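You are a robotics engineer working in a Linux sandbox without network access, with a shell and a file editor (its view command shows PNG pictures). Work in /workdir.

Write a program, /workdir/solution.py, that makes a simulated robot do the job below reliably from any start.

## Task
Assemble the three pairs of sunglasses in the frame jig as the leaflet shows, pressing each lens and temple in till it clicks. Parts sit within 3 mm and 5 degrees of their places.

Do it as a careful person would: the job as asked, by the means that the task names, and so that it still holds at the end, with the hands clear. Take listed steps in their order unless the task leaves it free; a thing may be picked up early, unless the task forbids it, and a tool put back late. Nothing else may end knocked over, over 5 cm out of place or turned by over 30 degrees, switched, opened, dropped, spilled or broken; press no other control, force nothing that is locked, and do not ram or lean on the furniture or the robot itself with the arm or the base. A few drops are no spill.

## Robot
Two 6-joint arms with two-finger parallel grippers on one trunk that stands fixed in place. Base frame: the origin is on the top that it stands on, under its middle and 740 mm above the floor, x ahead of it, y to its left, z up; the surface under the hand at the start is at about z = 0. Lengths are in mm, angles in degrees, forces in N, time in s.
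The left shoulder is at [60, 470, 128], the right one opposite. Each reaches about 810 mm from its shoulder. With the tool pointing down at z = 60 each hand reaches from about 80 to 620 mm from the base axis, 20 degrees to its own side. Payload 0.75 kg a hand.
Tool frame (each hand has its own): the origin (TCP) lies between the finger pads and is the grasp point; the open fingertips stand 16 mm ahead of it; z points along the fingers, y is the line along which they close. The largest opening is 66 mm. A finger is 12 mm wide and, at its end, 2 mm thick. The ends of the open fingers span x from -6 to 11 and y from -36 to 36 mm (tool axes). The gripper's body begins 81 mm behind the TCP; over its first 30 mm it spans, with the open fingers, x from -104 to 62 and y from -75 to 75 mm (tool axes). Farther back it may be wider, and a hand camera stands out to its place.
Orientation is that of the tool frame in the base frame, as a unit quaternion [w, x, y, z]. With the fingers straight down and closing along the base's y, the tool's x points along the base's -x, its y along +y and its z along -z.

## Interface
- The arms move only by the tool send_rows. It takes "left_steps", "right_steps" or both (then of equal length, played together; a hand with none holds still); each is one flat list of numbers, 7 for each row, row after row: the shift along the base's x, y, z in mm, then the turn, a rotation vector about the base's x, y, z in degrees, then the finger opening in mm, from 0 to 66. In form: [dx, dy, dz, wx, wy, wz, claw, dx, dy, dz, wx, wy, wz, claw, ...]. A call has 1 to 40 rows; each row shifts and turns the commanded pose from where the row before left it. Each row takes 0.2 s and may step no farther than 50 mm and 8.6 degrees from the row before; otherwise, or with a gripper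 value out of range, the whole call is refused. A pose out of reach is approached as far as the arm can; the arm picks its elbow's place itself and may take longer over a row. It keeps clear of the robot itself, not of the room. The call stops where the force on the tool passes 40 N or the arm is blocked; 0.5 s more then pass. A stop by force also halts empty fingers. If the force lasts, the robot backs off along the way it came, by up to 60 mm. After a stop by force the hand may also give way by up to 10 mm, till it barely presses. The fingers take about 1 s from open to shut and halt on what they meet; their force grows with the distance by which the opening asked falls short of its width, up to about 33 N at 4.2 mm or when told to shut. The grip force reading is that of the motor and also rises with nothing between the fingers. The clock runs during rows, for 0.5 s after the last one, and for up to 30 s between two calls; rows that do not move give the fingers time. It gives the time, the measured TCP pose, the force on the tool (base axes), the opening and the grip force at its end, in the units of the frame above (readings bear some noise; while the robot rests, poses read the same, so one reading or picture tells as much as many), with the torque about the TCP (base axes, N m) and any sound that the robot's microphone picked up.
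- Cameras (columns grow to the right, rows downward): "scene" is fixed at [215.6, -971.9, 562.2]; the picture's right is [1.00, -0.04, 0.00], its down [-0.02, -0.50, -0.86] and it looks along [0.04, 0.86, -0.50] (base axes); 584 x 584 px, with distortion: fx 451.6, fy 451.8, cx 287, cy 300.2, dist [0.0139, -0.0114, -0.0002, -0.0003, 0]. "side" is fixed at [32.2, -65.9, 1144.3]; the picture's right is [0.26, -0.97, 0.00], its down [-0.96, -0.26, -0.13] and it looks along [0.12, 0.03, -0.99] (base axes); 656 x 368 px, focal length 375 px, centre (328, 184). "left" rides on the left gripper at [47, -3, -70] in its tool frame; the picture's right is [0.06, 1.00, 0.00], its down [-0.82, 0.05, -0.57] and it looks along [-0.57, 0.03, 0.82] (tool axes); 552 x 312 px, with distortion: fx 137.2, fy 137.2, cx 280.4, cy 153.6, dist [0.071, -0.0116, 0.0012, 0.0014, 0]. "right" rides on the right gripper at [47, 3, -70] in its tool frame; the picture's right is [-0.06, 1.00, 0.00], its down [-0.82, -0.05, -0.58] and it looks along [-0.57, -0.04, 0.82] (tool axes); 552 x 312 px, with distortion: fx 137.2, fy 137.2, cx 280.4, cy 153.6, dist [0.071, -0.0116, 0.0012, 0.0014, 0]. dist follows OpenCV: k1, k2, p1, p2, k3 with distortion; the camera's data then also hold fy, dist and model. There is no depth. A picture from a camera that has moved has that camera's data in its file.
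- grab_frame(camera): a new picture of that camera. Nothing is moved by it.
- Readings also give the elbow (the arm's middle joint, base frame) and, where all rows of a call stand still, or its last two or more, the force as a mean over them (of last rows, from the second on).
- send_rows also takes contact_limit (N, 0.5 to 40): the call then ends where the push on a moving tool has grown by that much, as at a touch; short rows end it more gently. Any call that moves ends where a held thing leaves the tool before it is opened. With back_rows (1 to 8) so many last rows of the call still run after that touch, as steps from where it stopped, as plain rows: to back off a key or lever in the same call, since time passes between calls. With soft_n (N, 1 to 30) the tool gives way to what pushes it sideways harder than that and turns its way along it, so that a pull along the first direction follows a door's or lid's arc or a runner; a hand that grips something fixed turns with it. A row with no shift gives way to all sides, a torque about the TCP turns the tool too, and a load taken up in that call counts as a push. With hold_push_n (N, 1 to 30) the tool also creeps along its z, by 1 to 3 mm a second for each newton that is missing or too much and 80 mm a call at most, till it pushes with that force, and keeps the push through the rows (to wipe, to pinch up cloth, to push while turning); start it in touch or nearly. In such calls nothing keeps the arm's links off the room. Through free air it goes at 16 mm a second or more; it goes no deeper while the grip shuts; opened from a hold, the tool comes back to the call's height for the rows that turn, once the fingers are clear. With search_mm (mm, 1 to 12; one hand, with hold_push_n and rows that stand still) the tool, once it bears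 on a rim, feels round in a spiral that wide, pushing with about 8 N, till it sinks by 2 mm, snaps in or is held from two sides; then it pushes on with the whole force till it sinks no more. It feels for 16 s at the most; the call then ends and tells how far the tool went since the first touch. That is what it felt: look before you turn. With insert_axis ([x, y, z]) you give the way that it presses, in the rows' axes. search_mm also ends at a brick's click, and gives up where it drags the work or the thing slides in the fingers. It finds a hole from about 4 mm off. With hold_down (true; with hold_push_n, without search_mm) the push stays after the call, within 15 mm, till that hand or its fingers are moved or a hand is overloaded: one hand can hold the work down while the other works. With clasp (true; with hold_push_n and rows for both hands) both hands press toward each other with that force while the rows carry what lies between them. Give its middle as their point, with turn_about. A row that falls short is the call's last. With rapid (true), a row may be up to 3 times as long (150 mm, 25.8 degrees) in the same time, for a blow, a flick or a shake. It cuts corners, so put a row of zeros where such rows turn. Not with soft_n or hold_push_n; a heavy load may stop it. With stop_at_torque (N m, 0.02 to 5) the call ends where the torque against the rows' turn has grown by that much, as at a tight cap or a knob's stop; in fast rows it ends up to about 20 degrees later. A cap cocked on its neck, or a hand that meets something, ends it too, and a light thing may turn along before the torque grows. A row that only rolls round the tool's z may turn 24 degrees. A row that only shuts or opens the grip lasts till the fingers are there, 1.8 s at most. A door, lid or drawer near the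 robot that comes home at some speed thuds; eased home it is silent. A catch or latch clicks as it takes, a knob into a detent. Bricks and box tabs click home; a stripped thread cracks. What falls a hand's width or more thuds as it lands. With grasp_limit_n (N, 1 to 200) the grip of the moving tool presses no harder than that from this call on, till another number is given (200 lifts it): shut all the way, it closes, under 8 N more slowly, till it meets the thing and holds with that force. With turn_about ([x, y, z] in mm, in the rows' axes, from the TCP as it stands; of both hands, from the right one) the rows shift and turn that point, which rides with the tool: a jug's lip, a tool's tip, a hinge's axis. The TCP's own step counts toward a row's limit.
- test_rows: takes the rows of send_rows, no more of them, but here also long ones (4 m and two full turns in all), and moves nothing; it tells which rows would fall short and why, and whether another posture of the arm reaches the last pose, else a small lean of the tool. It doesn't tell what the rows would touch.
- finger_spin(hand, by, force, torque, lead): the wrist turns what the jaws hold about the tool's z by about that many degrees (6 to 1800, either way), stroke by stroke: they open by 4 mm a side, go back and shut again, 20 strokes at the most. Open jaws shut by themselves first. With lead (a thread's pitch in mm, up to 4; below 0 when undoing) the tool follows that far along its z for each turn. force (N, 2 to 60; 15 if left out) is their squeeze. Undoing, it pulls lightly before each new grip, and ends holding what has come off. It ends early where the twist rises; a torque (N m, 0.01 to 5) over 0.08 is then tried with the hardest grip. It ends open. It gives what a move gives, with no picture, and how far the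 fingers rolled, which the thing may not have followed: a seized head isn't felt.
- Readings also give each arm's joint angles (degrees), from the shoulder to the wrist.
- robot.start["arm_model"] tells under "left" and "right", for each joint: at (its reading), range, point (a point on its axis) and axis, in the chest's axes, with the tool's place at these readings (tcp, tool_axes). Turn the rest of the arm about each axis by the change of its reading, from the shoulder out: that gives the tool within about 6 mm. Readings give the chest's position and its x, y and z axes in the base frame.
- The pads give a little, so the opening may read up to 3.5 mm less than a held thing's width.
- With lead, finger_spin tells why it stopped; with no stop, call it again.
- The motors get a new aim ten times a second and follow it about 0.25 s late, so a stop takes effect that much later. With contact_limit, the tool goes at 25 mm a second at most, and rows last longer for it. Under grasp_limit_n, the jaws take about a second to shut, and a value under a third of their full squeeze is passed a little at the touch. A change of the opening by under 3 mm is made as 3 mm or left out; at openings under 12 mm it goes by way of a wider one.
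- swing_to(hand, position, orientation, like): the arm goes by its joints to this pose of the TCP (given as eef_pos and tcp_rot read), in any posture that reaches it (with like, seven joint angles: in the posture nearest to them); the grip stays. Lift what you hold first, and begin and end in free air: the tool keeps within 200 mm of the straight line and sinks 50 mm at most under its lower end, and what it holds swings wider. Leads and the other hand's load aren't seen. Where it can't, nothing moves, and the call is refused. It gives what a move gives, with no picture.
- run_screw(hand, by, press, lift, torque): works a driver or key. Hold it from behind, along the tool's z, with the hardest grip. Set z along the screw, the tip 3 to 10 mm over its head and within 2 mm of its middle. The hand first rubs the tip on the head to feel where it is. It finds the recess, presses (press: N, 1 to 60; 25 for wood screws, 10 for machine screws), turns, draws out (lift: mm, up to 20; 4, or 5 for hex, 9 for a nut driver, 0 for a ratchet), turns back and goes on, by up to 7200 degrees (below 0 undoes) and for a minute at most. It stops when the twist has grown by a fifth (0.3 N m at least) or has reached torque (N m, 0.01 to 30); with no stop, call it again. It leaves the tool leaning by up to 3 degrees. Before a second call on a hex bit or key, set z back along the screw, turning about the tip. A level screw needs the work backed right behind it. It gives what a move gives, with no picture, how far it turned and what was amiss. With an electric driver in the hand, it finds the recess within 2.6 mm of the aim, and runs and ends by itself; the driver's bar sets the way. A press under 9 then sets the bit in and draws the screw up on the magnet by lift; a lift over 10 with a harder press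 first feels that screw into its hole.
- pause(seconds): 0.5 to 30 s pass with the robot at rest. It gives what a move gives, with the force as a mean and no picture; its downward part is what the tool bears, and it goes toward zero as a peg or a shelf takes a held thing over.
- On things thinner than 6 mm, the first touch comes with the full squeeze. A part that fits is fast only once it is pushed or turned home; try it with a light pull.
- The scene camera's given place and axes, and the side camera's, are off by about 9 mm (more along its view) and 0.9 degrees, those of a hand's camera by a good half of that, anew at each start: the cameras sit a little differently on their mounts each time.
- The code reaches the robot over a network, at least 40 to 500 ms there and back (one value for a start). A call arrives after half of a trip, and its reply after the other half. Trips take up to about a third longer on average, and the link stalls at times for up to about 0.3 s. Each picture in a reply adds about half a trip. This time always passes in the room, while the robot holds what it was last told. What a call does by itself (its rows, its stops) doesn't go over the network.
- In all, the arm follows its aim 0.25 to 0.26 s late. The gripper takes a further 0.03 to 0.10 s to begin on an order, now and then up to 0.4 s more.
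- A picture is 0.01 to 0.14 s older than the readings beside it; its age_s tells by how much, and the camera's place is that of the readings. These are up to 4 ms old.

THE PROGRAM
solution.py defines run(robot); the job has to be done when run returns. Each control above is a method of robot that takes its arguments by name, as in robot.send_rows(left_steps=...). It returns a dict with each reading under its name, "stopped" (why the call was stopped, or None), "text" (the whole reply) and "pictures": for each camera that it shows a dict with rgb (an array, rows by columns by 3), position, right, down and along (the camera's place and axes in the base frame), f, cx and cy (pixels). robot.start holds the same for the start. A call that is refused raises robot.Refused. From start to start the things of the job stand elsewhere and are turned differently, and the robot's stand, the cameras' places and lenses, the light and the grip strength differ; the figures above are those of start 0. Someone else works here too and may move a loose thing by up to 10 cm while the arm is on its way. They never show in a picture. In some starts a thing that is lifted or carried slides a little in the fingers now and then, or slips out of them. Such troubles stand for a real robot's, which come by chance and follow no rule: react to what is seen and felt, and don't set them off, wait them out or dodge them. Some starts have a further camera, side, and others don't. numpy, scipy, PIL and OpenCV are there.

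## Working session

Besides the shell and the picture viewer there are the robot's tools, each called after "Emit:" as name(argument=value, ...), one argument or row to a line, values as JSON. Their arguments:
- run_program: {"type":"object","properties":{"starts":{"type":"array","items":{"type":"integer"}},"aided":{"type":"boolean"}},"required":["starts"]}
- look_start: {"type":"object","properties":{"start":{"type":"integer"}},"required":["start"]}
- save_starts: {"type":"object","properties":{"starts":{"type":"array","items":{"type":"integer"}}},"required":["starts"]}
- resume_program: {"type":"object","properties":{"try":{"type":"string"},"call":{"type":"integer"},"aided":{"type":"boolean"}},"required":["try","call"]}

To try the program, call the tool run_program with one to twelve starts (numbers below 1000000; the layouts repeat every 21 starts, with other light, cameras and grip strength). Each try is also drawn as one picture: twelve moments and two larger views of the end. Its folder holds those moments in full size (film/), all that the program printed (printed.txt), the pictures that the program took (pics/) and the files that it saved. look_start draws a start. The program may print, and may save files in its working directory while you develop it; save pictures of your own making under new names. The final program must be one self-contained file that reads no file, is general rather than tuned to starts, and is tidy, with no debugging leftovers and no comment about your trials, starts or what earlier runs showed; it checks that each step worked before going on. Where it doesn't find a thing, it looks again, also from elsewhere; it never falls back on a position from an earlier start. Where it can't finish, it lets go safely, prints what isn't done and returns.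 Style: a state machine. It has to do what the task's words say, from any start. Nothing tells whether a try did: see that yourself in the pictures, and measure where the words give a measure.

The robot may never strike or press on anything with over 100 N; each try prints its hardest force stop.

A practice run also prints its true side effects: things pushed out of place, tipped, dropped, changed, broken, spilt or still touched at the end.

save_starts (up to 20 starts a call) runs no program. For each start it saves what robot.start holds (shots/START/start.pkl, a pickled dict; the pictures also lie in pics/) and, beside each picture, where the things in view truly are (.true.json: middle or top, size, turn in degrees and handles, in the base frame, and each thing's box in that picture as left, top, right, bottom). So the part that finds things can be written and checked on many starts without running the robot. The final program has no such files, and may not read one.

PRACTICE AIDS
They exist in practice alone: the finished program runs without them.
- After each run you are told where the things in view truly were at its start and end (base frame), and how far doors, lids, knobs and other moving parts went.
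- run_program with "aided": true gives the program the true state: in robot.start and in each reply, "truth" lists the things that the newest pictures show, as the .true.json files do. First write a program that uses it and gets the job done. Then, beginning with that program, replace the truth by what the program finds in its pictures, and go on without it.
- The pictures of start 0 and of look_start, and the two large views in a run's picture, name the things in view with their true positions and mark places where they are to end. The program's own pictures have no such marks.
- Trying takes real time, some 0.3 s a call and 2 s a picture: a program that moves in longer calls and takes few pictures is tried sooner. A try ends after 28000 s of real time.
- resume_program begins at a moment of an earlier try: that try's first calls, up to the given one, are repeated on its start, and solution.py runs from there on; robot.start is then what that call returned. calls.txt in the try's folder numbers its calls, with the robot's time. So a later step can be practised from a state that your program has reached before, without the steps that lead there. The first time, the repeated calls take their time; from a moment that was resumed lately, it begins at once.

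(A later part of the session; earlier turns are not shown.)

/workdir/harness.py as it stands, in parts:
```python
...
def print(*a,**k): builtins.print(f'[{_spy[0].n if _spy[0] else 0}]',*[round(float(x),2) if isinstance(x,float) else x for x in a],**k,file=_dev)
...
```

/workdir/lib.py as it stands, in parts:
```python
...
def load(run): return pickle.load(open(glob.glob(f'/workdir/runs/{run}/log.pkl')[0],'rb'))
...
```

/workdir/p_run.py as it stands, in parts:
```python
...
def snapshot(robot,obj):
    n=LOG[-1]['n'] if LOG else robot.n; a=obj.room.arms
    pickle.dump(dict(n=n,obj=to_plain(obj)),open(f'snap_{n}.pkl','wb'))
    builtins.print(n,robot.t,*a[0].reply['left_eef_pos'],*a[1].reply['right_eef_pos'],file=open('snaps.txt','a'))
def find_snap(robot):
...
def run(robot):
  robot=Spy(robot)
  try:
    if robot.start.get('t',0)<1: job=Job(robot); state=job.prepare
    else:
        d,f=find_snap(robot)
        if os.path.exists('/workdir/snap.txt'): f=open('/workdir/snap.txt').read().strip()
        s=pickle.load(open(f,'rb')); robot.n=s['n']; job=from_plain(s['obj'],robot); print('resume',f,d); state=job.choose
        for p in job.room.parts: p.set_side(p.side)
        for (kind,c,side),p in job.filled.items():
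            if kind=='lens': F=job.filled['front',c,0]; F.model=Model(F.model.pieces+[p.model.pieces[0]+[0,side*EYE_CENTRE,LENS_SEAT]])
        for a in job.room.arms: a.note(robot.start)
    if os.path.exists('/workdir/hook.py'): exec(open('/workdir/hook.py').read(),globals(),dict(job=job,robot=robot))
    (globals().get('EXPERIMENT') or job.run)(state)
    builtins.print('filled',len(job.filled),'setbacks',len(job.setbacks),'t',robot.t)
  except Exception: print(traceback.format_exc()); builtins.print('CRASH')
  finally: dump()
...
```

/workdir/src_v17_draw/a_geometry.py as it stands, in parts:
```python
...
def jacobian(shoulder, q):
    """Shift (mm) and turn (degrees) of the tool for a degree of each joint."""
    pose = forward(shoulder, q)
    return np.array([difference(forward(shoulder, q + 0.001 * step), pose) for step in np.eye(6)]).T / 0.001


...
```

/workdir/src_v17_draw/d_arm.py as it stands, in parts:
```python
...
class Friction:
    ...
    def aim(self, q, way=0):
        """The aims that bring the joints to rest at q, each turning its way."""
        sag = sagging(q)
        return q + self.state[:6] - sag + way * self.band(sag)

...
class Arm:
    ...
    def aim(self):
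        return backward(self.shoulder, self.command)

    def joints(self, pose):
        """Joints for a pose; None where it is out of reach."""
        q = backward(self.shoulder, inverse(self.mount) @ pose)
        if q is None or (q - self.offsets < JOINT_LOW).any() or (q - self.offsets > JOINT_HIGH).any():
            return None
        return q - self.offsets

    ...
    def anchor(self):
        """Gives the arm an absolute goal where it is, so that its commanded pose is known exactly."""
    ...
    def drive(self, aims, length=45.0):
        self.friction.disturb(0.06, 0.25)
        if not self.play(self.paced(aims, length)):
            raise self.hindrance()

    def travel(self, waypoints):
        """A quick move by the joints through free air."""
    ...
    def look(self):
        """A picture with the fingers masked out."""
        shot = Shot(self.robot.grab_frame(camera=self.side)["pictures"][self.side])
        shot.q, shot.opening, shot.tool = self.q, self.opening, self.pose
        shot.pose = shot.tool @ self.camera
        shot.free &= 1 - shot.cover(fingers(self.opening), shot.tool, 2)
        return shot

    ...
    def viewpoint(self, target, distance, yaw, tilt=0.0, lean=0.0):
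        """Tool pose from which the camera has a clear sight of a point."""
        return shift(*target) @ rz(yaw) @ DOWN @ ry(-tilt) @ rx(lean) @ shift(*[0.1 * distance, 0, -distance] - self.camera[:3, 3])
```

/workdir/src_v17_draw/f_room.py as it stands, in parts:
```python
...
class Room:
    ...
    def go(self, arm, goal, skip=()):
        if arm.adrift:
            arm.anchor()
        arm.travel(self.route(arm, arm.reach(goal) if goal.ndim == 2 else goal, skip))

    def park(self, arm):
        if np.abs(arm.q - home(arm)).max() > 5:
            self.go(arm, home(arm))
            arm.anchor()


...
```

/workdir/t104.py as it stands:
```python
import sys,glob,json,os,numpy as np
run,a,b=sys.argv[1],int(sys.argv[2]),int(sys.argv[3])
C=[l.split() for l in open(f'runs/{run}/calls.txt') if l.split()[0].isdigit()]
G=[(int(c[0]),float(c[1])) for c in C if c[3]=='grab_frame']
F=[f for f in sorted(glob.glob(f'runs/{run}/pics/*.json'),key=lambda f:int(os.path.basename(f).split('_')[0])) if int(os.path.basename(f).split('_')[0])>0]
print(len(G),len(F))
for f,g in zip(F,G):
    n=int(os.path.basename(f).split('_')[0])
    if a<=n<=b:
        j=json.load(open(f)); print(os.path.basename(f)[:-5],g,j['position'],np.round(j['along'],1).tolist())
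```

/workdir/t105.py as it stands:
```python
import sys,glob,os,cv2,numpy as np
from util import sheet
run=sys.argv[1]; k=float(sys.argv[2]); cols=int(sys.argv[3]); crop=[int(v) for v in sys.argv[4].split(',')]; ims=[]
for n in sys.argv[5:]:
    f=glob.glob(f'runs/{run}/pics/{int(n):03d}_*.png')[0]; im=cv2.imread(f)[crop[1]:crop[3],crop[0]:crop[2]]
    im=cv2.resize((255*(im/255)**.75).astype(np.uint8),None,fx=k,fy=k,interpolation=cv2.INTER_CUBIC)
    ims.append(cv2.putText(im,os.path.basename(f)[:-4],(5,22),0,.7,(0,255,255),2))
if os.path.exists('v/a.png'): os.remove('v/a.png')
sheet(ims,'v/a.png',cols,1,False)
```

View /workdir/v/a.png

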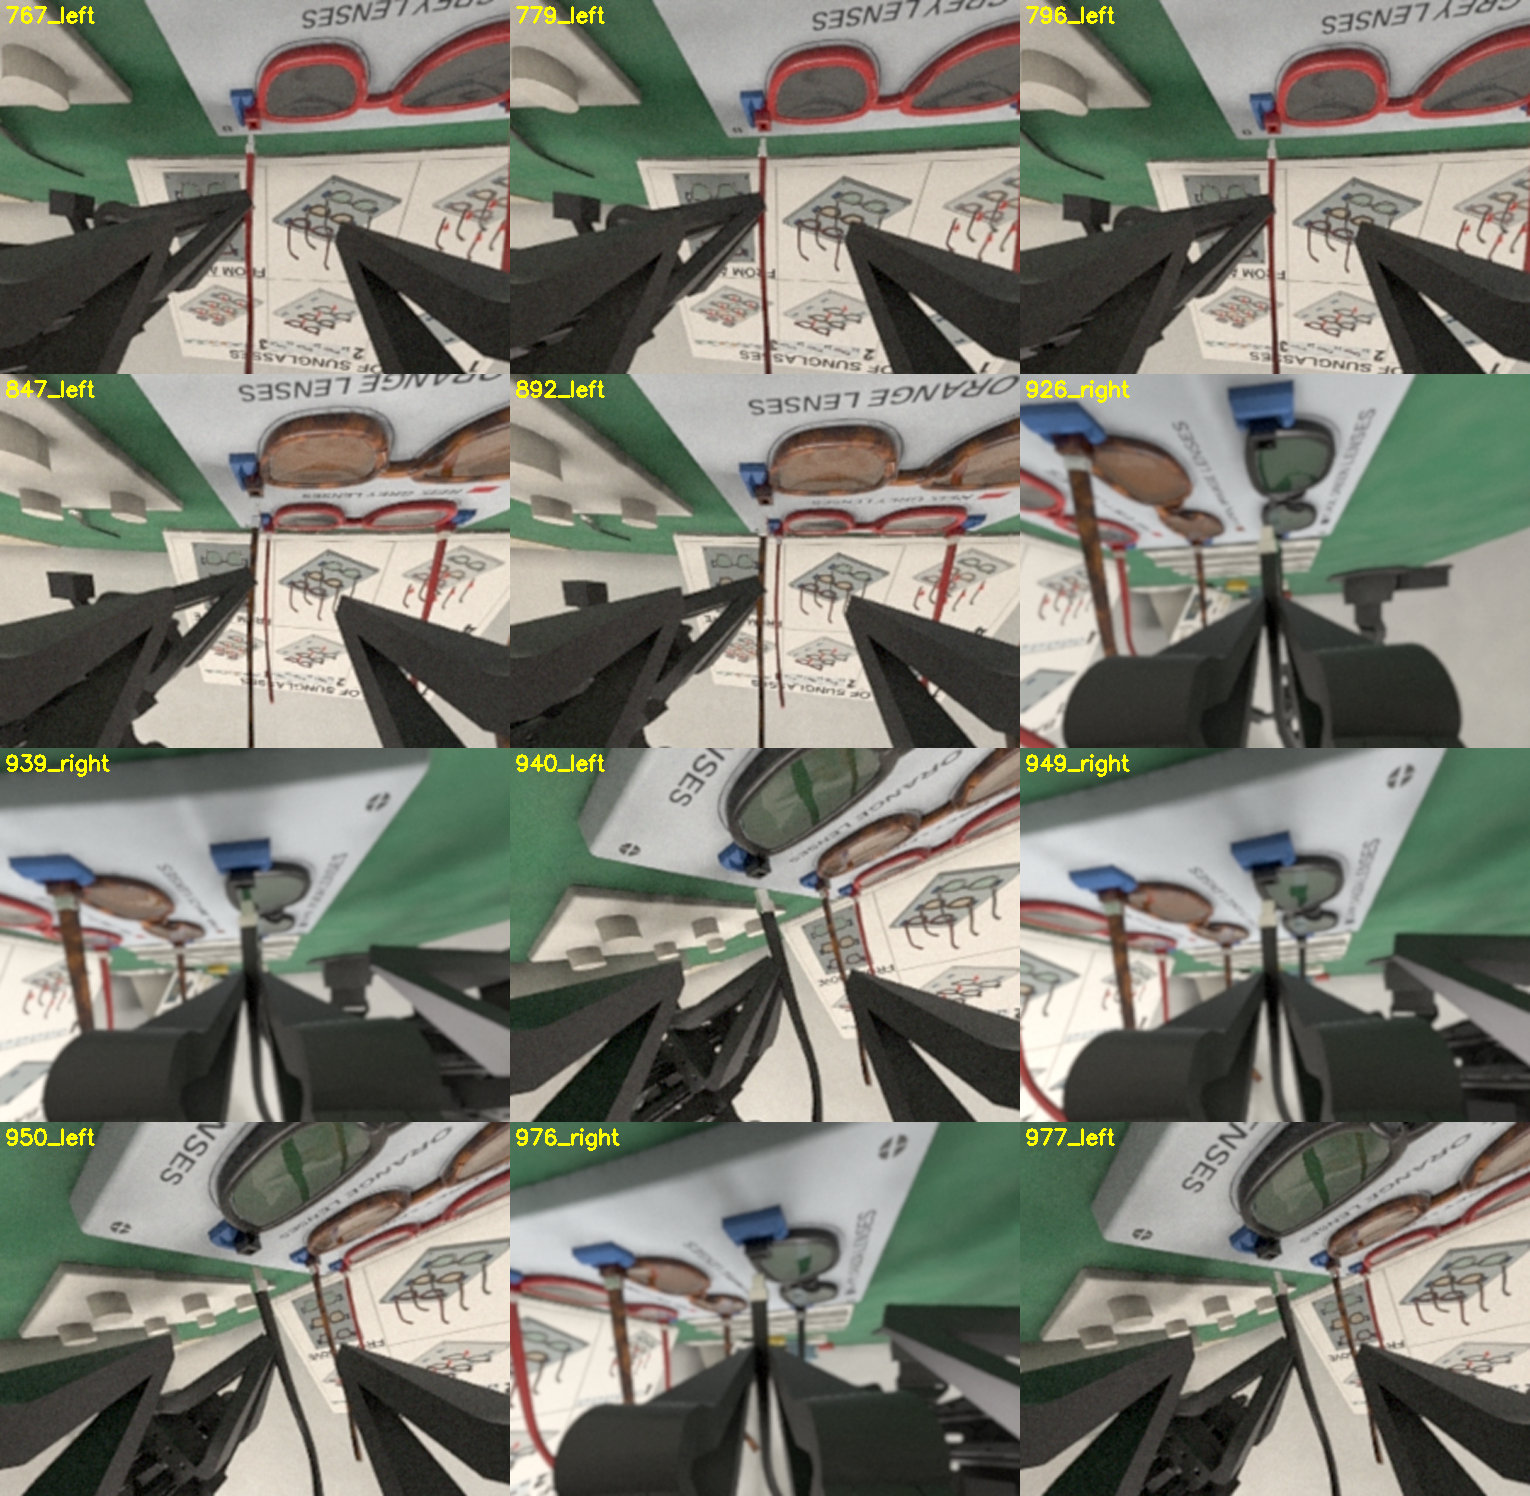

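```bash
cd /workdir; python t105.py 067_start312 2.4 2 200,0,552,160 892 940 950 977; python - <<'E'
import cv2,glob
f=sorted(glob.glob('/workdir/runs/067_start312/film/*'))
print(f[-1],cv2.imread(f[-1]).shape)
E
sed -n 1,200p src/b_models.py | head -150
```

```text
/workdir/runs/067_start312/film/11_1666s.png (400, 640, 3)
# ---------------------------------------------------------------- shapes of the things

def oval(harmonics, angles):
    """Points of a closed curve given by the Fourier terms of its radius."""
    radius = harmonics[0] + sum(c * np.cos(k * angles) + s * np.sin(k * angles)
                                for k, (c, s) in enumerate(harmonics[1:], 1))
    return np.c_[radius * np.cos(angles), radius * np.sin(angles)]


def level(points, height):
    return np.c_[points, np.full(len(points), height)]


def prism(profile, ys):
    """Corners of an (x, z) profile drawn out along y."""
    return np.array([(x, y, z) for y in ys for x, z in profile], float)


def tube(sections):
    """Convex pieces between a row of cross-sections."""
    return [np.r_[a, b] for a, b in zip(sections, sections[1:])]


def mirrored(pieces, side):
    return [piece * [1, side, 1] for piece in pieces]


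def skin(xs, ys, zs, spacing):
    """Points on the faces of a box."""
    points = box(*[np.linspace(a, b, int(np.ceil((b - a) / spacing)) + 1) for a, b in (xs, ys, zs)])
    return points[((points == points.min(0)) | (points == points.max(0))).any(1)]


# The jig's frame: origin at mat level under the middle station, x towards the fronts' top edge.
JIG_TOP, EYE_CENTRE = 12.0, 34.5
STATIONS = {"red": 80.0, "brown": 0.0, "black": -80.0}
LENS_COLOURS = {"red": "grey", "brown": "orange", "black": "green"}
PRINTED_EYE = (27.67, (0, 0.72), (-2.32, -0.37), (-1.57, 0.01), (-0.89, 0.01), (0.47, -0.12), (0.28, 0.08), (0.1, 0))
JIG_PLATE = box((-125.3, 122.7), (-97, 97), (0, JIG_TOP))
SEATS = [box((station - 1, station + 23), (65 * side, 78 * side), (JIG_TOP, 20))
         for station in STATIONS.values() for side in (1, -1)]

POST_TOP, POSTS = 23.3, box((-76, 0, 76), (-37, 37), [0])
TRAY = [box((-105, 105), (-68, 68), (0, 6))] + [box((-10, 10), (-10, 10), (6, POST_TOP)) + post for post in POSTS]
REST = [box((-115, 115), (-80, 80), (0, 6.5))] + [box((-108, 108), (y - 3.5, y + 3.5), (6, 18)) for y in (-58, -11, 11, 58)]
HOLDER = [box((-100, 100), (-40, 40), (0, 34))]
LEAFLET, LEAFLET_LEAN = [box((0, 8), (-210, 210), (0, 290)), box((0, 60), (-130, 130), (0, 290))], 22.0
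TRUNK = [box((-80, 62), (-62, 62), (0, 40)), box((-80, 35), (-35, 35), (0, 700))]
PEDESTAL = [box((-200, 102), (-102, 102), (0, 14)), box((-60, 60), (-60, 60), (0, 170))]
NEIGHBOURS = [box((-250, 900), (-900, -605), (0, 250)), box((-150, 900), (470, 900), (0, 170)), box((430, 900), (-900, 900), (0, 900))]


def printed_lines():
    angles = np.linspace(0, 2 * np.pi, 44, endpoint=False)
    ring, ahead = oval(PRINTED_EYE, angles), oval(PRINTED_EYE, angles + 0.01)
    points, tangents = [], []
    for station, side in itertools.product(STATIONS.values(), (-1, 1)):
        points.append(level((ring + [station, EYE_CENTRE]) * [1, side], JIG_TOP))
        tangents.append(level(unit(ahead - ring) * [1, side], 0))
    return np.concatenate(points), np.concatenate(tangents)


# A front lies on its face, its left eye at +y. A lens has the axes of its front.
EYE = (20.08, (-0.6, 0.71), (-2.73, -0.43), (-1.29, -0.03), (-0.74, 0.12), (0.55, -0.14), (0.44, 0.08), (0.14, 0))
AROUND = np.linspace(0, 2 * np.pi, 29)
RIM_TOP, SOCKET_MOUTH = 5.7, np.array([10.9, 66.4, 11.8])
LENS_SEAT, LENS_THICKNESS, LENS_WIDTH = 2.0, 2.5, 34.2


def eye_ring(outward):
    """The edge of the left eye's opening, moved outward by some millimetres."""
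    normals = unit(oval(EYE, AROUND + 0.01) - oval(EYE, AROUND - 0.01))[:, ::-1] * [1, -1]
    return oval(EYE, AROUND) + normals * np.reshape(outward, (-1, 1))


def front_pieces():
    wall = 6.46 + 0.98 * np.cos(AROUND) + 0.28 * np.cos(2 * AROUND) - 0.19 * np.cos(3 * AROUND)
    profile = [(0, 0.7), (0.9, 0), (wall - 1, 0), (wall, 3.1), (wall, 4.8),
               (wall - 0.85, RIM_TOP), (1.8, RIM_TOP), (0, 2.4)]
    rim = np.stack([level(eye_ring(outward) + [0, EYE_CENTRE], z) for outward, z in profile], 1)
    bridge = [prism([(x + 3 * np.cos(a), 3 + 3.6 * np.sin(a)) for a in np.radians(np.arange(0, 360, 45))], [y])
              for x, y in ((11.2, 0), (10.9, 4), (9.5, 9.5))]
    hinge = [box((5.6, 16.2), (62.5, 70.3), (0, SOCKET_MOUTH[2])), box((5.6, 16.2), (60, 62.5), (0, 6.5))]
    nose_pad = np.array([(-4.9, 8.9, 10.5), (-9.1, 12.2, 8.3), (-0.5, 6.9, 7.3), (-9, 9.8, 7.5), (0, 9.5, 5), (-15, 14, 5)])
    half = tube(rim) + tube(bridge) + hinge + [nose_pad]
    return half + mirrored(half, -1)


def front_spine():
    half = np.r_[level(eye_ring(3.3)[1:] + [0, EYE_CENTRE], 3), [(11, 2.5, 3), (11, 66.5, 3), (11, 66.5, 8)]]
    return np.r_[half, half * [1, -1, 1]]


def lens_pieces(side):
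    ring = eye_ring(0.6)
    return mirrored([np.r_[level(ring, 0), level(ring, LENS_THICKNESS)]], side)


def lens_spine(side):
    return level(np.r_[eye_ring(-3)[1:], 0.65 * eye_ring(0)[1::2]] * [1, side], 1.2)


# A temple stands on its plug, its hook towards -x. Knots of the right one: x, y, z, half width, half thickness.
TEMPLE = np.array([(0, 0, 11.2, 4.1, 1.8), (0, 0.15, 34.2, 3.75, 1.7), (0, 0.6, 54.2, 3.3, 1.65), (0, 1.3, 71.2, 2.9, 1.6),
                   (0, 2.15, 84.2, 2.6, 1.55), (-0.6, 2.95, 93.2, 2.45, 1.5), (-2.55, 3.8, 101.2, 2.4, 1.55),
                   (-5.95, 4.8, 109.2, 2.4, 1.6), (-11.05, 6, 117.2, 2.7, 1.65), (-17.55, 7.25, 125.2, 3.1, 1.7),
                   (-24.65, 8.8, 133.2, 3.6, 1.8), (-34.4, 11.05, 144, 3.55, 1.6)])
PLUG_LENGTH, TEMPLE_THICKNESS = 6.0, 3.5


def temple_pieces(side):
    across = unit(np.gradient(TEMPLE[:, :3] * [1, 0, 1], axis=0))[:, ::-1] * [1, 0, -1]
    octagon = [(1, 0.7), (0.78, 1), (-0.78, 1), (-1, 0.7), (-1, -0.7), (-0.78, -1), (0.78, -1), (1, -0.7)]
    arm = np.stack([TEMPLE[:, :3] + u * across * TEMPLE[:, 3:4] + v * TEMPLE[:, 4:] * [0, 1, 0] for u, v in octagon], 1)
    metal = [box((-2.8, 2.8), (-1.3, 1.3), (0, PLUG_LENGTH)), box((-4.3, 4.3), (-2.3, 2.3), (PLUG_LENGTH, TEMPLE[0, 2]))]
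    return mirrored(metal + tube(arm), -side)


def temple_spine(side):
    heights = np.arange(1.5, 144, 3.5)
    return np.stack([np.interp(heights, np.r_[0, TEMPLE[:, 2]], np.r_[0, TEMPLE[:, k]]) for k in range(3)], 1) * [1, -side, 1]


# The hand, in the tool's frame.
FINGERTIP, SHUT_OVERLAP, PAD_MIDDLE = 16.9, 2.1, 3.6
FINGER = [
    np.r_[box((-1.44, 8.58), (-0.13, 1.82), [FINGERTIP]),
          [(-31.2, 8.29, -65.8), (13.2, 8.29, -65.8), (18.7, 23.92, -33.7), (-15.4, 23.92, -29.8), (14.6, 23.92, -65.8)]],
    prism([(17.7, -58.7), (21.2, -58.0), (23.9, -56.4), (25.4, -54.8), (26.5, -52.9), (27.1, -50.8),
           (27.4, -48.3), (26.9, -45.5), (25.4, -42.5), (16.6, -33.2)], (12, 26.51)),
    box((-0.4, 19.6), (12, 26.51), (-71.8, -54.8)),
]
FINGER_SKIN = np.r_[
    np.concatenate([skin((-1.5 - 0.36 * back, 8.6 + 0.2 * back), (0.1 * back, 1.8 + 0.47 * back),
                         (FINGERTIP - back,) * 2, 3.5 + 0.2 * back) for back in (0, 3, 7, 12, 18, 26, 35, 45)]),
    skin((-31, 28), (8, 27), (-70, -38), 16), skin((-26, 26), (0, 42), (-84, -68), 18)]
HAND_BOXES = [((-30, 30), (-75, 75), (-111, -81)), ((30, 62), (-14, 14), (-96, -64)),
              ((-106, -52), (-23, 23), (-145, -95)), ((-52, -30), (-18, 18), (-145, -111)),
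              ((-30, 30), (-30, 30), (-222, -111))]
HAND_SKIN = np.concatenate([skin(*limits, 16) for limits in HAND_BOXES])
FOREARM_SKIN = skin((40, FOREARM), (-32, 32), (-25, 25), 26)


def fingers(opening):
    half = (opening if opening > 0.3 else -SHUT_OVERLAP) / 2
    return [(piece + [0, half, 0]) * [1, side, 1] for side in (1, -1) for piece in FINGER]


def finger_skin(opening):
    half = FINGER_SKIN + [0, opening / 2, 0]
```

View /workdir/v/a.png

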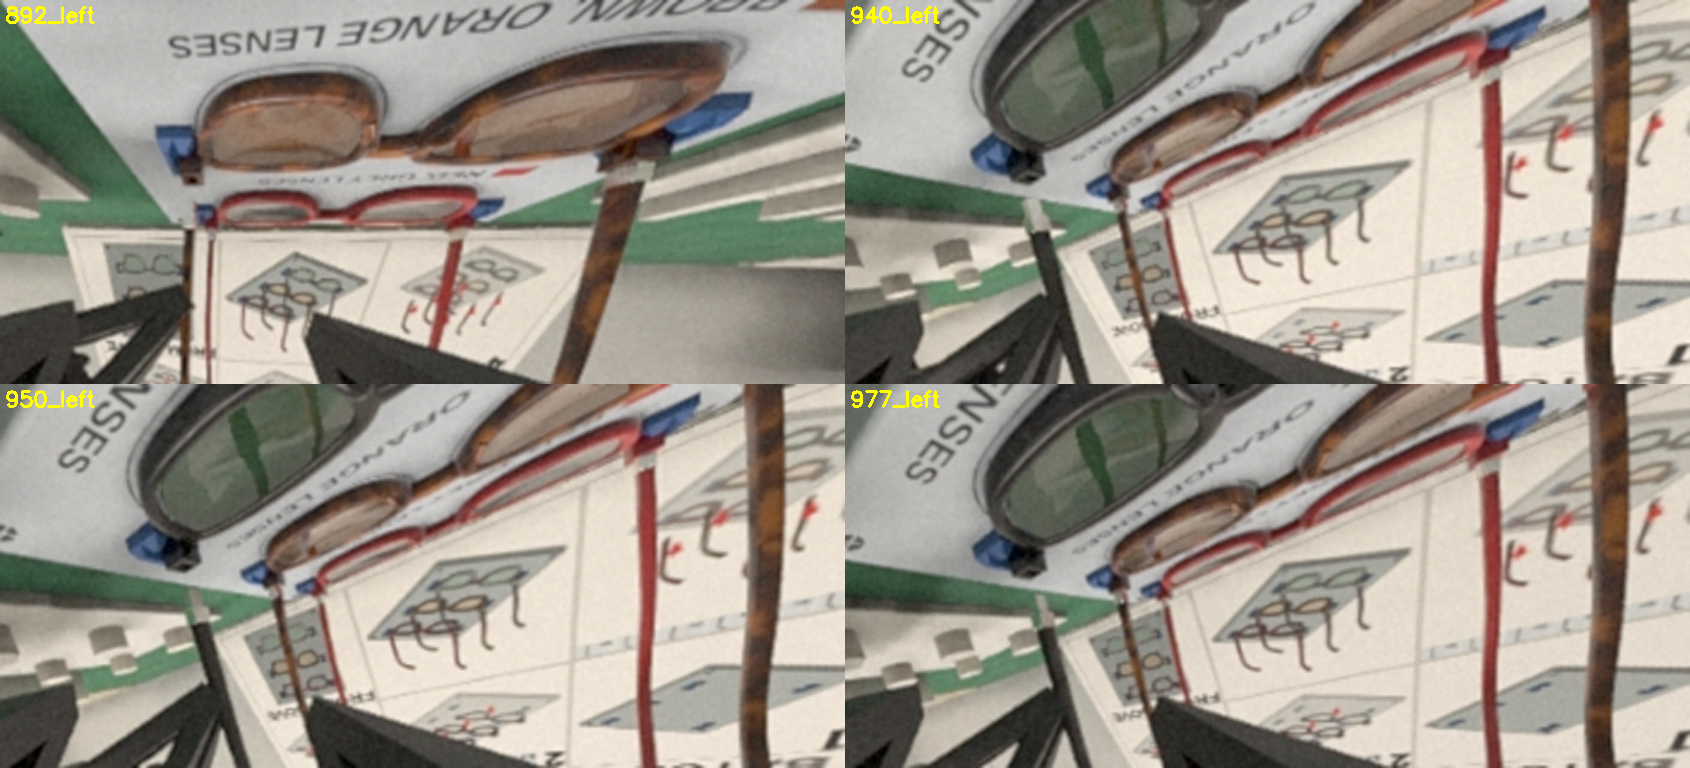

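```bash
cd /workdir; cat harness.py | head -70; python t104.py 067_start318 1330 5000 | tail -22; cat runs/067_start318/printed.txt | tr ';' '\n' | grep -o "[a-z]* arm was stopped on its way (stopped in row [0-9]*\|at [0-9]* N" | paste - - | awk '{printf "%s r%s %sN; ",$1,$11,$13}'; echo; tail -130 runs/067_start318/calls.txt | awk '{printf "%s:%s%s ", $1,$2,substr($4,1,2)}'
```

```text
"""dev only: logging wrapper; exec'd after the sources"""
import pickle,time,os,builtins,traceback
np.set_printoptions(precision=2,suppress=True,linewidth=200)
cv2.setNumThreads(1)
LOG=[]; _dev=open('dev.txt','w',buffering=1); _spy=[None]
def print(*a,**k): builtins.print(f'[{_spy[0].n if _spy[0] else 0}]',*[round(float(x),2) if isinstance(x,float) else x for x in a],**k,file=_dev)
class Spy:
    def __init__(s,robot,n=0): s.r=robot; s.start=robot.start; s.Refused=robot.Refused; s.n=n; s.truth=robot.start.get('truth'); s.t=robot.start.get('t',0); _spy[0]=s
    def __getattr__(s,k):
        f=getattr(s.r,k)
        def g(**kw):
            r=f(**kw); s.n+=1; s.t=r.get('t',s.t)
            if r.get('truth'): s.truth=r['truth']
            if k!='grab_frame': LOG.append(dict(kind=k,n=s.n,kw=kw,r={a:b for a,b in r.items() if a!='pictures'}))
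            extra=[l for l in r.get('text','').split('\n') if l and not l.startswith(('t:','left_','right_','chest','stops so far','left joints','right joints'))]
            if k!='grab_frame' and (r.get('stopped') or extra): print(f'   >> t={s.t}','|'.join(extra)[:170])
            return r
        return g
_look=Arm.look
def pack(s):
    d=dict(s.__dict__); d['rgb']=d['rgb'].astype(np.uint8); return d
def look(self,*a,**k):
    shot=_look(self,*a,**k); shot.n=self.robot.n
    pickle.dump(dict(side=self.side,shot=pack(shot),truth=self.robot.truth),open(f'shot_{shot.n}.pkl','wb')); return shot
Arm.look=look
def dump():
    pickle.dump(LOG,open('log.pkl','wb')); print('cpu',time.process_time(),'t',_spy[0].t)
347 347
1330_right (1264, 2230.8) [220.4, -323.2, 270.0] [0.6, 0.1, -0.8]
1332_right (1266, 2233.1) [440.7, -328.3, 271.2] [0.6, 0.1, -0.8]
1334_right (1268, 2234.9) [438.2, -457.5, 272.4] [0.6, 0.1, -0.8]
1336_right (1270, 2237.2) [217.8, -458.3, 270.7] [0.6, 0.1, -0.8]
1340_left (1274, 2242.7) [217.7, 67.9, 277.0] [0.5, -0.1, -0.8]
1342_left (1276, 2244.5) [348.5, 100.5, 250.0] [0.8, -0.2, -0.6]
1344_left (1278, 2246.4) [437.4, 209.6, 276.9] [0.6, -0.1, -0.8]
1346_left (1280, 2248.6) [218.3, 204.1, 276.0] [0.5, -0.1, -0.8]
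1348_left (1282, 2250.4) [216.4, 346.0, 278.2] [0.6, -0.1, -0.8]
1350_left (1284, 2252.7) [437.0, 351.1, 280.4] [0.5, -0.2, -0.8]
1352_left (1286, 2274.2) [94.7, 279.1, 129.1] [-0.1, -0.1, -1.0]
1354_left (1288, 2278.7) [207.3, 298.5, 102.6] [-1.0, -0.1, -0.3]
1357_left (1291, 2288.4) [82.2, 212.0, 79.3] [0.4, 0.9, -0.0]
1359_left (1293, 2289.8) [90.0, 225.9, 102.4] [0.4, 0.9, -0.3]
right r23 52N; left r20 52N; left r2 49N; left r2 50N; left r2 51N; left r2 54N; left r2 68N; left r2 49N; left r2 49N; left r2 50N; left r2 66N; left r2 50N; left r2 50N; left r2 50N; left r2 65N; left r2 61N; left r2 49N; left r2 49N; left r2 49N; left r2 61N; left r2 50N; left r2 49N; left r2 62N; left r2 51N; left r2 49N; left r2 51N; left r2 49N; left r2 49N; left r2 59N; left r2 50N; left r2 60N; left r2 49N; left r2 51N; left r2 58N; left r2 56N; left r2 48N; left r2 55N; left r2 64N; left r2 50N; left r2 50N; left r2 63N; left r2 50N; left r2 50N; left r2 49N; 
1338:2354.6se 1339:2355.9se 1340:2357.1se 1341:2358.1sw 1342:2359.2se 1343:2360.5se 1344:2361.7se 1345:2362.7sw 1346:2363.8se 1347:2365.0se 1348:2366.3se 1349:2367.3sw 1350:2368.5se 1351:2369.7se 1352:2370.9se 1353:2372.0sw 1354:2373.1se 1355:2374.3se 1356:2375.5se 1357:2376.6sw 1358:2377.7se 1359:2378.9se 1360:2380.1se 1361:2381.2sw 1362:2382.2se 1363:2383.5se 1364:2384.7se 1365:2385.8sw 1366:2387.0se 1367:2388.2se 1368:2389.4se 1369:2390.5sw 1370:2391.6se 1371:2392.8se 1372:2394.1se 1373:2395.1sw 1374:2396.2se 1375:2397.4se 1376:2398.7se 1377:2399.7sw 1378:2400.8se 1379:2402.0se 1380:2403.2se 1381:2404.3sw 1382:2405.3se 1383:2406.6se 1384:2407.8se 1385:2408.8sw 1386:2409.9se 1387:2411.2se 1388:2412.4se 1389:2413.5sw 1390:2414.6se 1391:2415.8se 1392:2417.0se 1393:2418.0sw 1394:2419.2se 1395:2420.4se 1396:2421.6se 1397:2422.6sw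 1398:2423.7se 1399:2424.9se 1400:2426.2se 1401:2427.2sw 1402:2428.4se 1403:2429.6se 1404:2430.8se 1405:2431.8sw 1406:2432.9se 1407:2434.2se 1408:2435.4se 1409:2436.4sw 1410:2437.5se 1411:2438.7se 1412:2439.9se 1413:2441.0sw 1414:2442.1se 1415:2443.3se 1416:2444.6se 1417:2445.6sw 1418:2446.8se 1419:2448.0se 1420:2449.2se 1421:2450.3sw 1422:2451.4se 1423:2452.6se 1424:2453.8se 1425:2454.8sw 1426:2456.1se 1427:2457.3se 1428:2458.6se 1429:2459.6sw 1430:2461.0se 1431:2462.2se 1432:2463.5se 1433:2464.5sw 1434:2465.6se 1435:2466.8se 1436:2468.1se 1437:2469.1sw 1438:2470.2se 1439:2471.4se 1440:2472.6se 1441:2473.7sw 1442:2474.8se 1443:2476.0se 1444:2477.2se 1445:2478.2sw 1446:2479.4se 1447:2480.7se 1448:2481.9se 1449:2483.0sw 1450:2484.1se 1451:2485.3se 1452:2486.5se 1453:2487.6sw 1454:2488.7se 1455:2489.9se 1456:2491.1se 1457:2492.2sw 1458:2493.2se 1459:2494.5se 1460:2495.7se 1461:2496.8sw 1462:2497.9se 1463:2499.1se 1464:2500.3se 1465:2501.1sw 1466:2503.6se 1467:2504.4sw 
```

```bash
cd /workdir; sed -n 1,140p src/a_geometry.py | grep -n -A60 "JOINT_LOW" | head -90; cat > hook.py <<'E'
def _exp(state,job=job,robot=robot):
    room=job.room; arm=room.arms[0]
    for a in room.arms: a.anchor()
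    room.park(arm.other)
    def rep(tag): builtins.print(tag,arm.q.round(1),'F',arm.reply['left_force'],arm.reply.get('left_mean force'),arm.reply['left_ft_torque'],arm.reply['left_eef_pos'],(arm.reply['stopped'] or '')[:90])
    rep('start'); q0=arm.q
    q=arm.joints(arm.viewpoint((0,0,0),330,-60,12)); builtins.print('goal',q, 'sv',np.linalg.svd(jacobian(arm.shoulder,q)*np.r_[1,1,1,2,2,2][:,None])[1])
    try: room.go(arm,q)
    except Setback as e: pass
    rep('fast'); arm.anchor(); rep('anchored')
    for k in range(1,9):
        try: arm.travel([arm.q+(q-arm.q)/(9-k)])
        except Setback as e: rep('stopped'); arm.anchor()
        rep(k)
    arm.look(); robot.grab_frame(camera='scene')
    for L in (45,25,12):
        room.go(arm,q0); rep('back')
        try: arm.drive([arm.friction.aim(q)]*2,L)
        except Setback as e: arm.anchor(); builtins.print('STOP')
        rep(L)
globals()['EXPERIMENT']=_exp
E
python mk.py
```

```text
91:JOINT_LOW = np.array([-170, -98, 34, -165, 12, -168.0])
92-JOINT_HIGH = np.array([170, 66, 170, 165, 121, 168.0])
93-DOWN = ry(180)
94-FLANGE = ry(90)
95-
96-
97-def links(shoulder, q):
98-    """Frames at the elbow, the wrist and the tool."""
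99-    elbow = frame(position=shoulder) @ rz(q[0]) @ ry(q[1]) @ shift(ELBOW_OFFSET, 0, UPPER_ARM)
100-    wrist = elbow @ ry(q[2] - 90) @ shift(FOREARM) @ rx(q[3]) @ ry(q[4]) @ rx(q[5])
101-    return elbow, wrist, wrist @ shift(HAND) @ FLANGE
102-
103-
104-def forward(shoulder, q):
105-    return links(shoulder, q)[2]
106-
107-
108-def backward(shoulder, pose):
109-    """Joint angles for a tool pose, elbow up and wrist bent down; None out of reach."""
110-    wrist = pose[:3, 3] - HAND * pose[:3, 2] - shoulder
111-    upper, span = np.hypot(UPPER_ARM, ELBOW_OFFSET), norm(wrist)
112-    if not 20 < span < upper + FOREARM + 2:
113-        return None
114-    span = min(span, upper + FOREARM - 0.01)
115-    crank = np.degrees(np.arctan2(ELBOW_OFFSET, UPPER_ARM))
116-    at_shoulder = np.degrees(np.arccos((upper**2 + span**2 - FOREARM**2) / (2 * upper * span)))
117-    at_elbow = np.degrees(np.arccos((upper**2 + FOREARM**2 - span**2) / (2 * upper * FOREARM)))
118-    q1 = heading(wrist)
119-    q2 = heading([wrist[2], norm(wrist[:2])]) - at_shoulder - crank
120-    q3 = 180 - at_elbow + crank
121-    m = (rz(q1) @ ry(q2 + q3 - 90))[:3, :3].T @ pose[:3, :3] @ FLANGE[:3, :3].T
122-    q5 = np.degrees(np.arccos(np.clip(m[0, 0], -1, 1)))
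123-    return np.array([q1, q2, q3, heading([-m[2, 0], m[1, 0]]), q5, heading([m[0, 2], m[0, 1]])])
124-
125-
126-def jacobian(shoulder, q):
127-    """Shift (mm) and turn (degrees) of the tool for a degree of each joint."""
128-    pose = forward(shoulder, q)
129-    return np.array([difference(forward(shoulder, q + 0.001 * step), pose) for step in np.eye(6)]).T / 0.001
130-
131-
132-def between(start, goal, count):
133-    """Poses evenly spaced on the straight way, the goal included."""
134-    step = difference(goal, start)
135-    return [nudged(start, step * k / count) for k in range(1, count + 1)]
136-
137-
138-def steps_needed(start, goal, length, angle):
139-    step = difference(goal, start)
140-    return int(np.ceil(max(norm(step[:3]) / length, norm(step[3:]) / angle, 1e-6)))
```

Emit:
run_program(
  starts=[319],
)

```text
start 319: the program ran to its end; ended at 38 s after 31 calls; force stops 10, the hardest at 40 N; side effects: none; picture: runs/069_start319/film.png
truly, at the start (base frame, mm): black sunglass front middle [331.0, 19.0, 18.0], turned -156.0 degrees; brown sunglass front middle [352.0, 169.0, 23.0], turned 139.0 degrees; red sunglass front middle [112.0, 248.0, 15.0], turned 152.0 degrees; green left-hand lens middle [430.0, -143.0, 25.0], turned -90.0 degrees; green right-hand lens middle [430.0, -217.0, 25.0], turned -90.0 degrees; orange left-hand lens middle [278.0, -143.0, 25.0], turned -90.0 degrees; orange right-hand lens middle [278.0, -217.0, 25.0], turned -90.0 degrees; grey left-hand lens middle [354.0, -143.0, 25.0], turned -90.0 degrees; grey right-hand lens middle [354.0, -217.0, 25.0], turned -90.0 degrees; black left-hand plug-in temple middle [547.0, -368.0, 4.0], turned 100.0 degrees; black right-hand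 plug-in temple middle [346.0, -448.0, 3.0], turned -85.0 degrees; brown left-hand plug-in temple middle [129.0, -111.0, 4.0], turned -60.0 degrees; brown right-hand plug-in temple middle [209.0, -317.0, 3.0], turned -45.0 degrees; red left-hand plug-in temple middle [111.0, -290.0, 4.0], turned 72.0 degrees; red right-hand plug-in temple middle [192.0, -365.0, 3.0], turned 150.0 degrees; lens rest middle [355.0, -180.0, 12.0], turned -90.0 degrees
truly, at the end (base frame, mm): black sunglass front middle [331.0, 19.0, 18.0], turned -156.0 degrees; brown sunglass front middle [352.0, 169.0, 23.0], turned 139.0 degrees; red sunglass front middle [112.0, 248.0, 15.0], turned 152.0 degrees; green left-hand lens middle [430.0, -143.0, 25.0], turned -90.0 degrees; green right-hand lens middle [430.0, -217.0, 25.0], turned -90.0 degrees; orange left-hand lens middle [278.0, -143.0, 25.0], turned -90.0 degrees; orange right-hand lens middle [278.0, -217.0, 25.0], turned -90.0 degrees; grey left-hand lens middle [354.0, -143.0, 25.0], turned -90.0 degrees; grey right-hand lens middle [354.0, -217.0, 25.0], turned -90.0 degrees; black left-hand plug-in temple middle [547.0, -368.0, 4.0], turned 100.0 degrees; black right-hand plug-in temple middle [346.0, -448.0, 3.0], turned -85.0 degrees; brown left-hand plug-in temple middle [129.0, -111.0, 4.0], turned -60.0 degrees; brown right-hand plug-in temple middle [209.0, -317.0, 3.0], turned -45.0 degrees; red left-hand plug-in temple middle [111.0, -290.0, 4.0], turned 72.0 degrees; red right-hand plug-in temple middle [192.0, -365.0, 3.0], turned 150.0 degrees; lens rest middle [355.0, -180.0, 12.0], turned -90.0 degrees
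at 40 N (the readings
2 [-60.5  49.2  12.6  -0.5 119.  -26.1] F [0.0, -0.6, -4.7] None [-0.04, -0.05, 0.03] [318.7, 10.2, 220.7] 
3 [-59.9  45.7  15.1  -0.6 117.3 -21.6] F [11.1, -19.1, 13.7] None [-0.15, -0.15, 0.07] [321.3, 14.7, 241.6] 
stopped [-59.7  46.4  15.3  -0.6 118.6 -20. ] F [16.3, -27.6, 20.9] None [-0.2, -0.15, 0.02] [321.3, 18.8, 234.5] stopped in row 2 (left hand): the force on the tool passed its limit at 40 N (the readings
4 [-59.8  48.4  13.8  -0.6 119.2 -20.1] F [-1.5, 1.4, -6.2] None [0.25, 0.08, 0.06] [322.6, 15.9, 222.6] 
stopped [-59.2  46.8  15.   -0.6 118.8 -15.3] F [10.7, -16.3, 13.2] None [-0.22, -0.16, -0.02] [325.6, 20.9, 232.4] stopped in row 2 (left hand): the force on the tool passed its limit at 40 N (the readings
5 [-59.2  46.9  14.7  -0.8 119.3 -15.3] F [8.2, -16.1, 12.3] None [-0.2, -0.14, 0.02] [324.3, 21.6, 232.1] 
stopped [-58.8  47.4  14.4  -0.6 120.3 -10.9] F [11.5, -18.1, 14.3] None [-0.25, -0.13, -0.01] [327.2, 25.7, 228.9] stopped in row 2 (left hand): the force on the tool passed its limit at 40 N (the readings
6 [-58.9  50.3  11.2  -0.6 121.8 -11.1] F [-1.9, 3.5, -5.5] None [0.27, 0.11, 0.04] [328.0, 23.0, 217.4] 
stopped [-58.4  46.1  16.9  -0.6 118.7  -6.6] F [7.6, -13.8, 9.5] None [0.04, -0.05, 0.02] [330.6, 27.3, 229.8] stopped in row 3 (left hand): the force on the tool passed its limit at 40 N (the readings
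7 [-58.4  47.3  15.2  -0.6 119.6  -6.6] F [-1.9, 3.5, -3.1] None [0.21, 0.2, 0.01] [331.2, 26.7, 226.7] 
stopped [-58.3  48.   13.9  -0.5 120.8  -4.4] F [8.7, -12.2, 10.1] None [-0.21, -0.11, -0.01] [331.3, 28.6, 225.9] stopped in row 3 (left hand): the force on the tool passed its limit at 40 N (the readings
8 [-58.3  48.   14.6  -0.5 120.8  -4.4] F [7.2, -13.3, 8.6] None [-0.22, -0.15, -0.01] [330.8, 29.0, 223.3] 
back [-64.4  48.9  15.9   0.  115.7 -64.2] F [6.1, -10.2, 8.7] None [-0.3, -0.08, 0.01] [291.1, -12.4, 207.9] 
STOP
45 [-62.9  51.3  13.    0.2 117.7 -47.7] F [-0.2, 2.8, -4.3] None [0.03, 0.07, -0.03] [304.5, -5.7, 199.5] 
back [-64.4  52.2  11.2  -0.  118.8 -64.2] F [-0.7, 1.2, -5.0] None [0.25, 0.09, -0.06] [290.4, -12.2, 199.8] 
STOP
25 [-62.6  49.7  11.2  -0.1 118.2 -43.2] F [-0.8, 1.1, -4.3] None [0.23, 0.16, -0.01] [305.0, -2.9, 222.4] 
back [-64.5  48.3  15.7   0.1 116.4 -64.2] F [2.5, -5.2, 4.9] None [-0.21, -0.11, -0.03] [289.7, -9.9, 214.4] 
STOP
12 [-63.3  50.5  13.3   0.  118.  -49.9] F [-1.3, 3.5, -6.0] None [0.24, 0.05, 0.03] [299.3, -5.6, 205.5] 
filled 0 setbacks 0 t 37.9
```

```bash
cd /workdir; cp final_066.py solution.py
```

```text
(no output)
```

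```bash
cd /workdir; head -8 runs/069_start319/printed.txt | cut -c1-250; python - <<'E'
from lib import *
L=load('069_start319')
for e in L[:6]:
    r=e['r']; print(e['kind'],e['n'],r['left_joint angles'],r['left_eef_pos'],r['right_joint angles'],r['stopped'], np.round(e['kw'].get('left_steps',[]),1).reshape(-1,7)[:,:6].tolist() if e['n']==6 else '')
for f in sorted(glob.glob('shots/*/start.pkl'),key=lambda f:int(f.split('/')[1])):
    s=pickle.load(open(f,'rb')); print(f.split('/')[1],s['left_joint angles'][3],s['right_joint angles'][3],end=' | ')
E
```

```text
start [-64.4  50.9  11.4   0.  118.6 -64.3] F [0.0, -1.1, -1.0] None [-0.08, -0.08, -0.03] [290.2, -10.8, 210.5] 
goal [-57.77  24.9   50.04  -0.46  93.07   2.16] sv [11.07  9.83  4.87  2.2   1.51  0.65]
fast [-61.5  46.3  16.3  -0.3 115.7 -35. ] F [4.5, -7.4, 5.0] None [-0.05, 0.02, -0.04] [312.5, 3.8, 230.0] stopped in row 6 (left hand): the force on the tool passed its limit at 40 N (the readings
anchored [-61.5  47.5  14.1  -0.3 117.  -35.1] F [2.0, -6.3, 2.9] None [-0.11, -0.07, 0.04] [312.2, 3.6, 229.9] 
1 [-60.9  45.9  17.1  -0.4 115.9 -30.4] F [12.3, -23.5, 13.1] None [-0.26, -0.12, 0.04] [315.3, 7.6, 230.5] 
stopped [-60.5  46.8  15.6  -0.4 117.6 -26.1] F [11.8, -20.4, 16.0] None [-0.18, -0.18, 0.02] [317.8, 12.3, 228.8] stopped in row 2 (left hand): the force on the tool passed its limit at 40 N (the readings
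2 [-60.5  49.2  12.6  -0.5 119.  -26.1] F [0.0, -0.6, -4.7] None [-0.04, -0.05, 0.03] [318.7, 10.2, 220.7] 
3 [-59.9  45.7  15.1  -0.6 117.3 -21.6] F [11.1, -19.1, 13.7] None [-0.15, -0.15, 0.07] [321.3, 14.7, 241.6] 
swing_to 1 [64.5, 51.0, 0.0, 11.2, 0.0, 118.6, 64.3] [290.3, -10.9, 210.6] [10.0, -11.5, 0.0, 89.7, 0.1, 102.3, 9.8] None 
swing_to 2 [64.5, 51.0, 0.0, 11.3, 0.0, 118.6, 64.3] [290.2, -10.8, 210.6] [10.0, -11.5, 0.0, 89.7, 0.1, 102.3, 9.8] None 
send_rows 3 [64.5, 51.0, 0.0, 11.3, 0.0, 118.6, 64.3] [290.2, -10.8, 210.5] [11.8, -21.4, 0.0, 107.3, 0.1, 94.2, 11.6] None 
swing_to 4 [64.5, 51.0, 0.0, 11.3, 0.0, 118.6, 64.3] [290.2, -10.8, 210.5] [11.8, -21.4, 0.0, 107.3, 0.1, 94.2, 11.6] None 
send_rows 5 [61.5, 51.2, 0.0, 6.4, 0.3, 120.8, 34.9] [312.5, 3.8, 230.0] [11.8, -21.4, 0.0, 107.3, 0.1, 94.1, 11.6] stopped in row 6 (left hand): the force on the tool passed its limit at 40 N (the readings are from after the stop); the commanded pose is now the measured one 
swing_to 6 [61.5, 51.2, 0.0, 6.6, 0.4, 120.7, 35.1] [312.2, 3.6, 229.9] [11.8, -21.4, 0.0, 107.4, 0.1, 94.1, 11.6] None []
0 54.7 82.5 | 1 99.1 89.4 | 2 44.8 84.2 | 3 99.0 93.8 | 4 99.1 81.2 | 5 34.1 92.7 | 6 42.1 82.3 | 7 40.2 81.7 | 8 36.1 91.9 | 9 38.8 90.0 | 10 28.1 90.9 | 11 83.4 85.2 | 12 89.3 106.3 | 13 71.6 65.4 | 14 32.4 83.5 | 15 35.2 100.3 | 16 99.1 99.7 | 17 32.6 95.2 | 18 86.0 97.5 | 19 36.1 83.2 | 20 99.1 83.5 | 21 55.3 84.3 | 22 27.7 91.6 | 23 41.8 89.4 | 24 99.0 84.4 | 25 99.1 86.2 | 26 31.9 70.2 | 27 42.8 82.7 | 28 36.1 85.3 | 29 33.3 87.3 | 30 35.6 84.1 | 31 35.3 87.2 | 32 86.5 92.6 | 33 19.1 80.6 | 34 60.6 77.3 | 35 35.1 90.8 | 36 89.8 106.4 | 37 90.9 104.8 | 38 47.7 79.3 | 39 89.2 92.9 | 
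```

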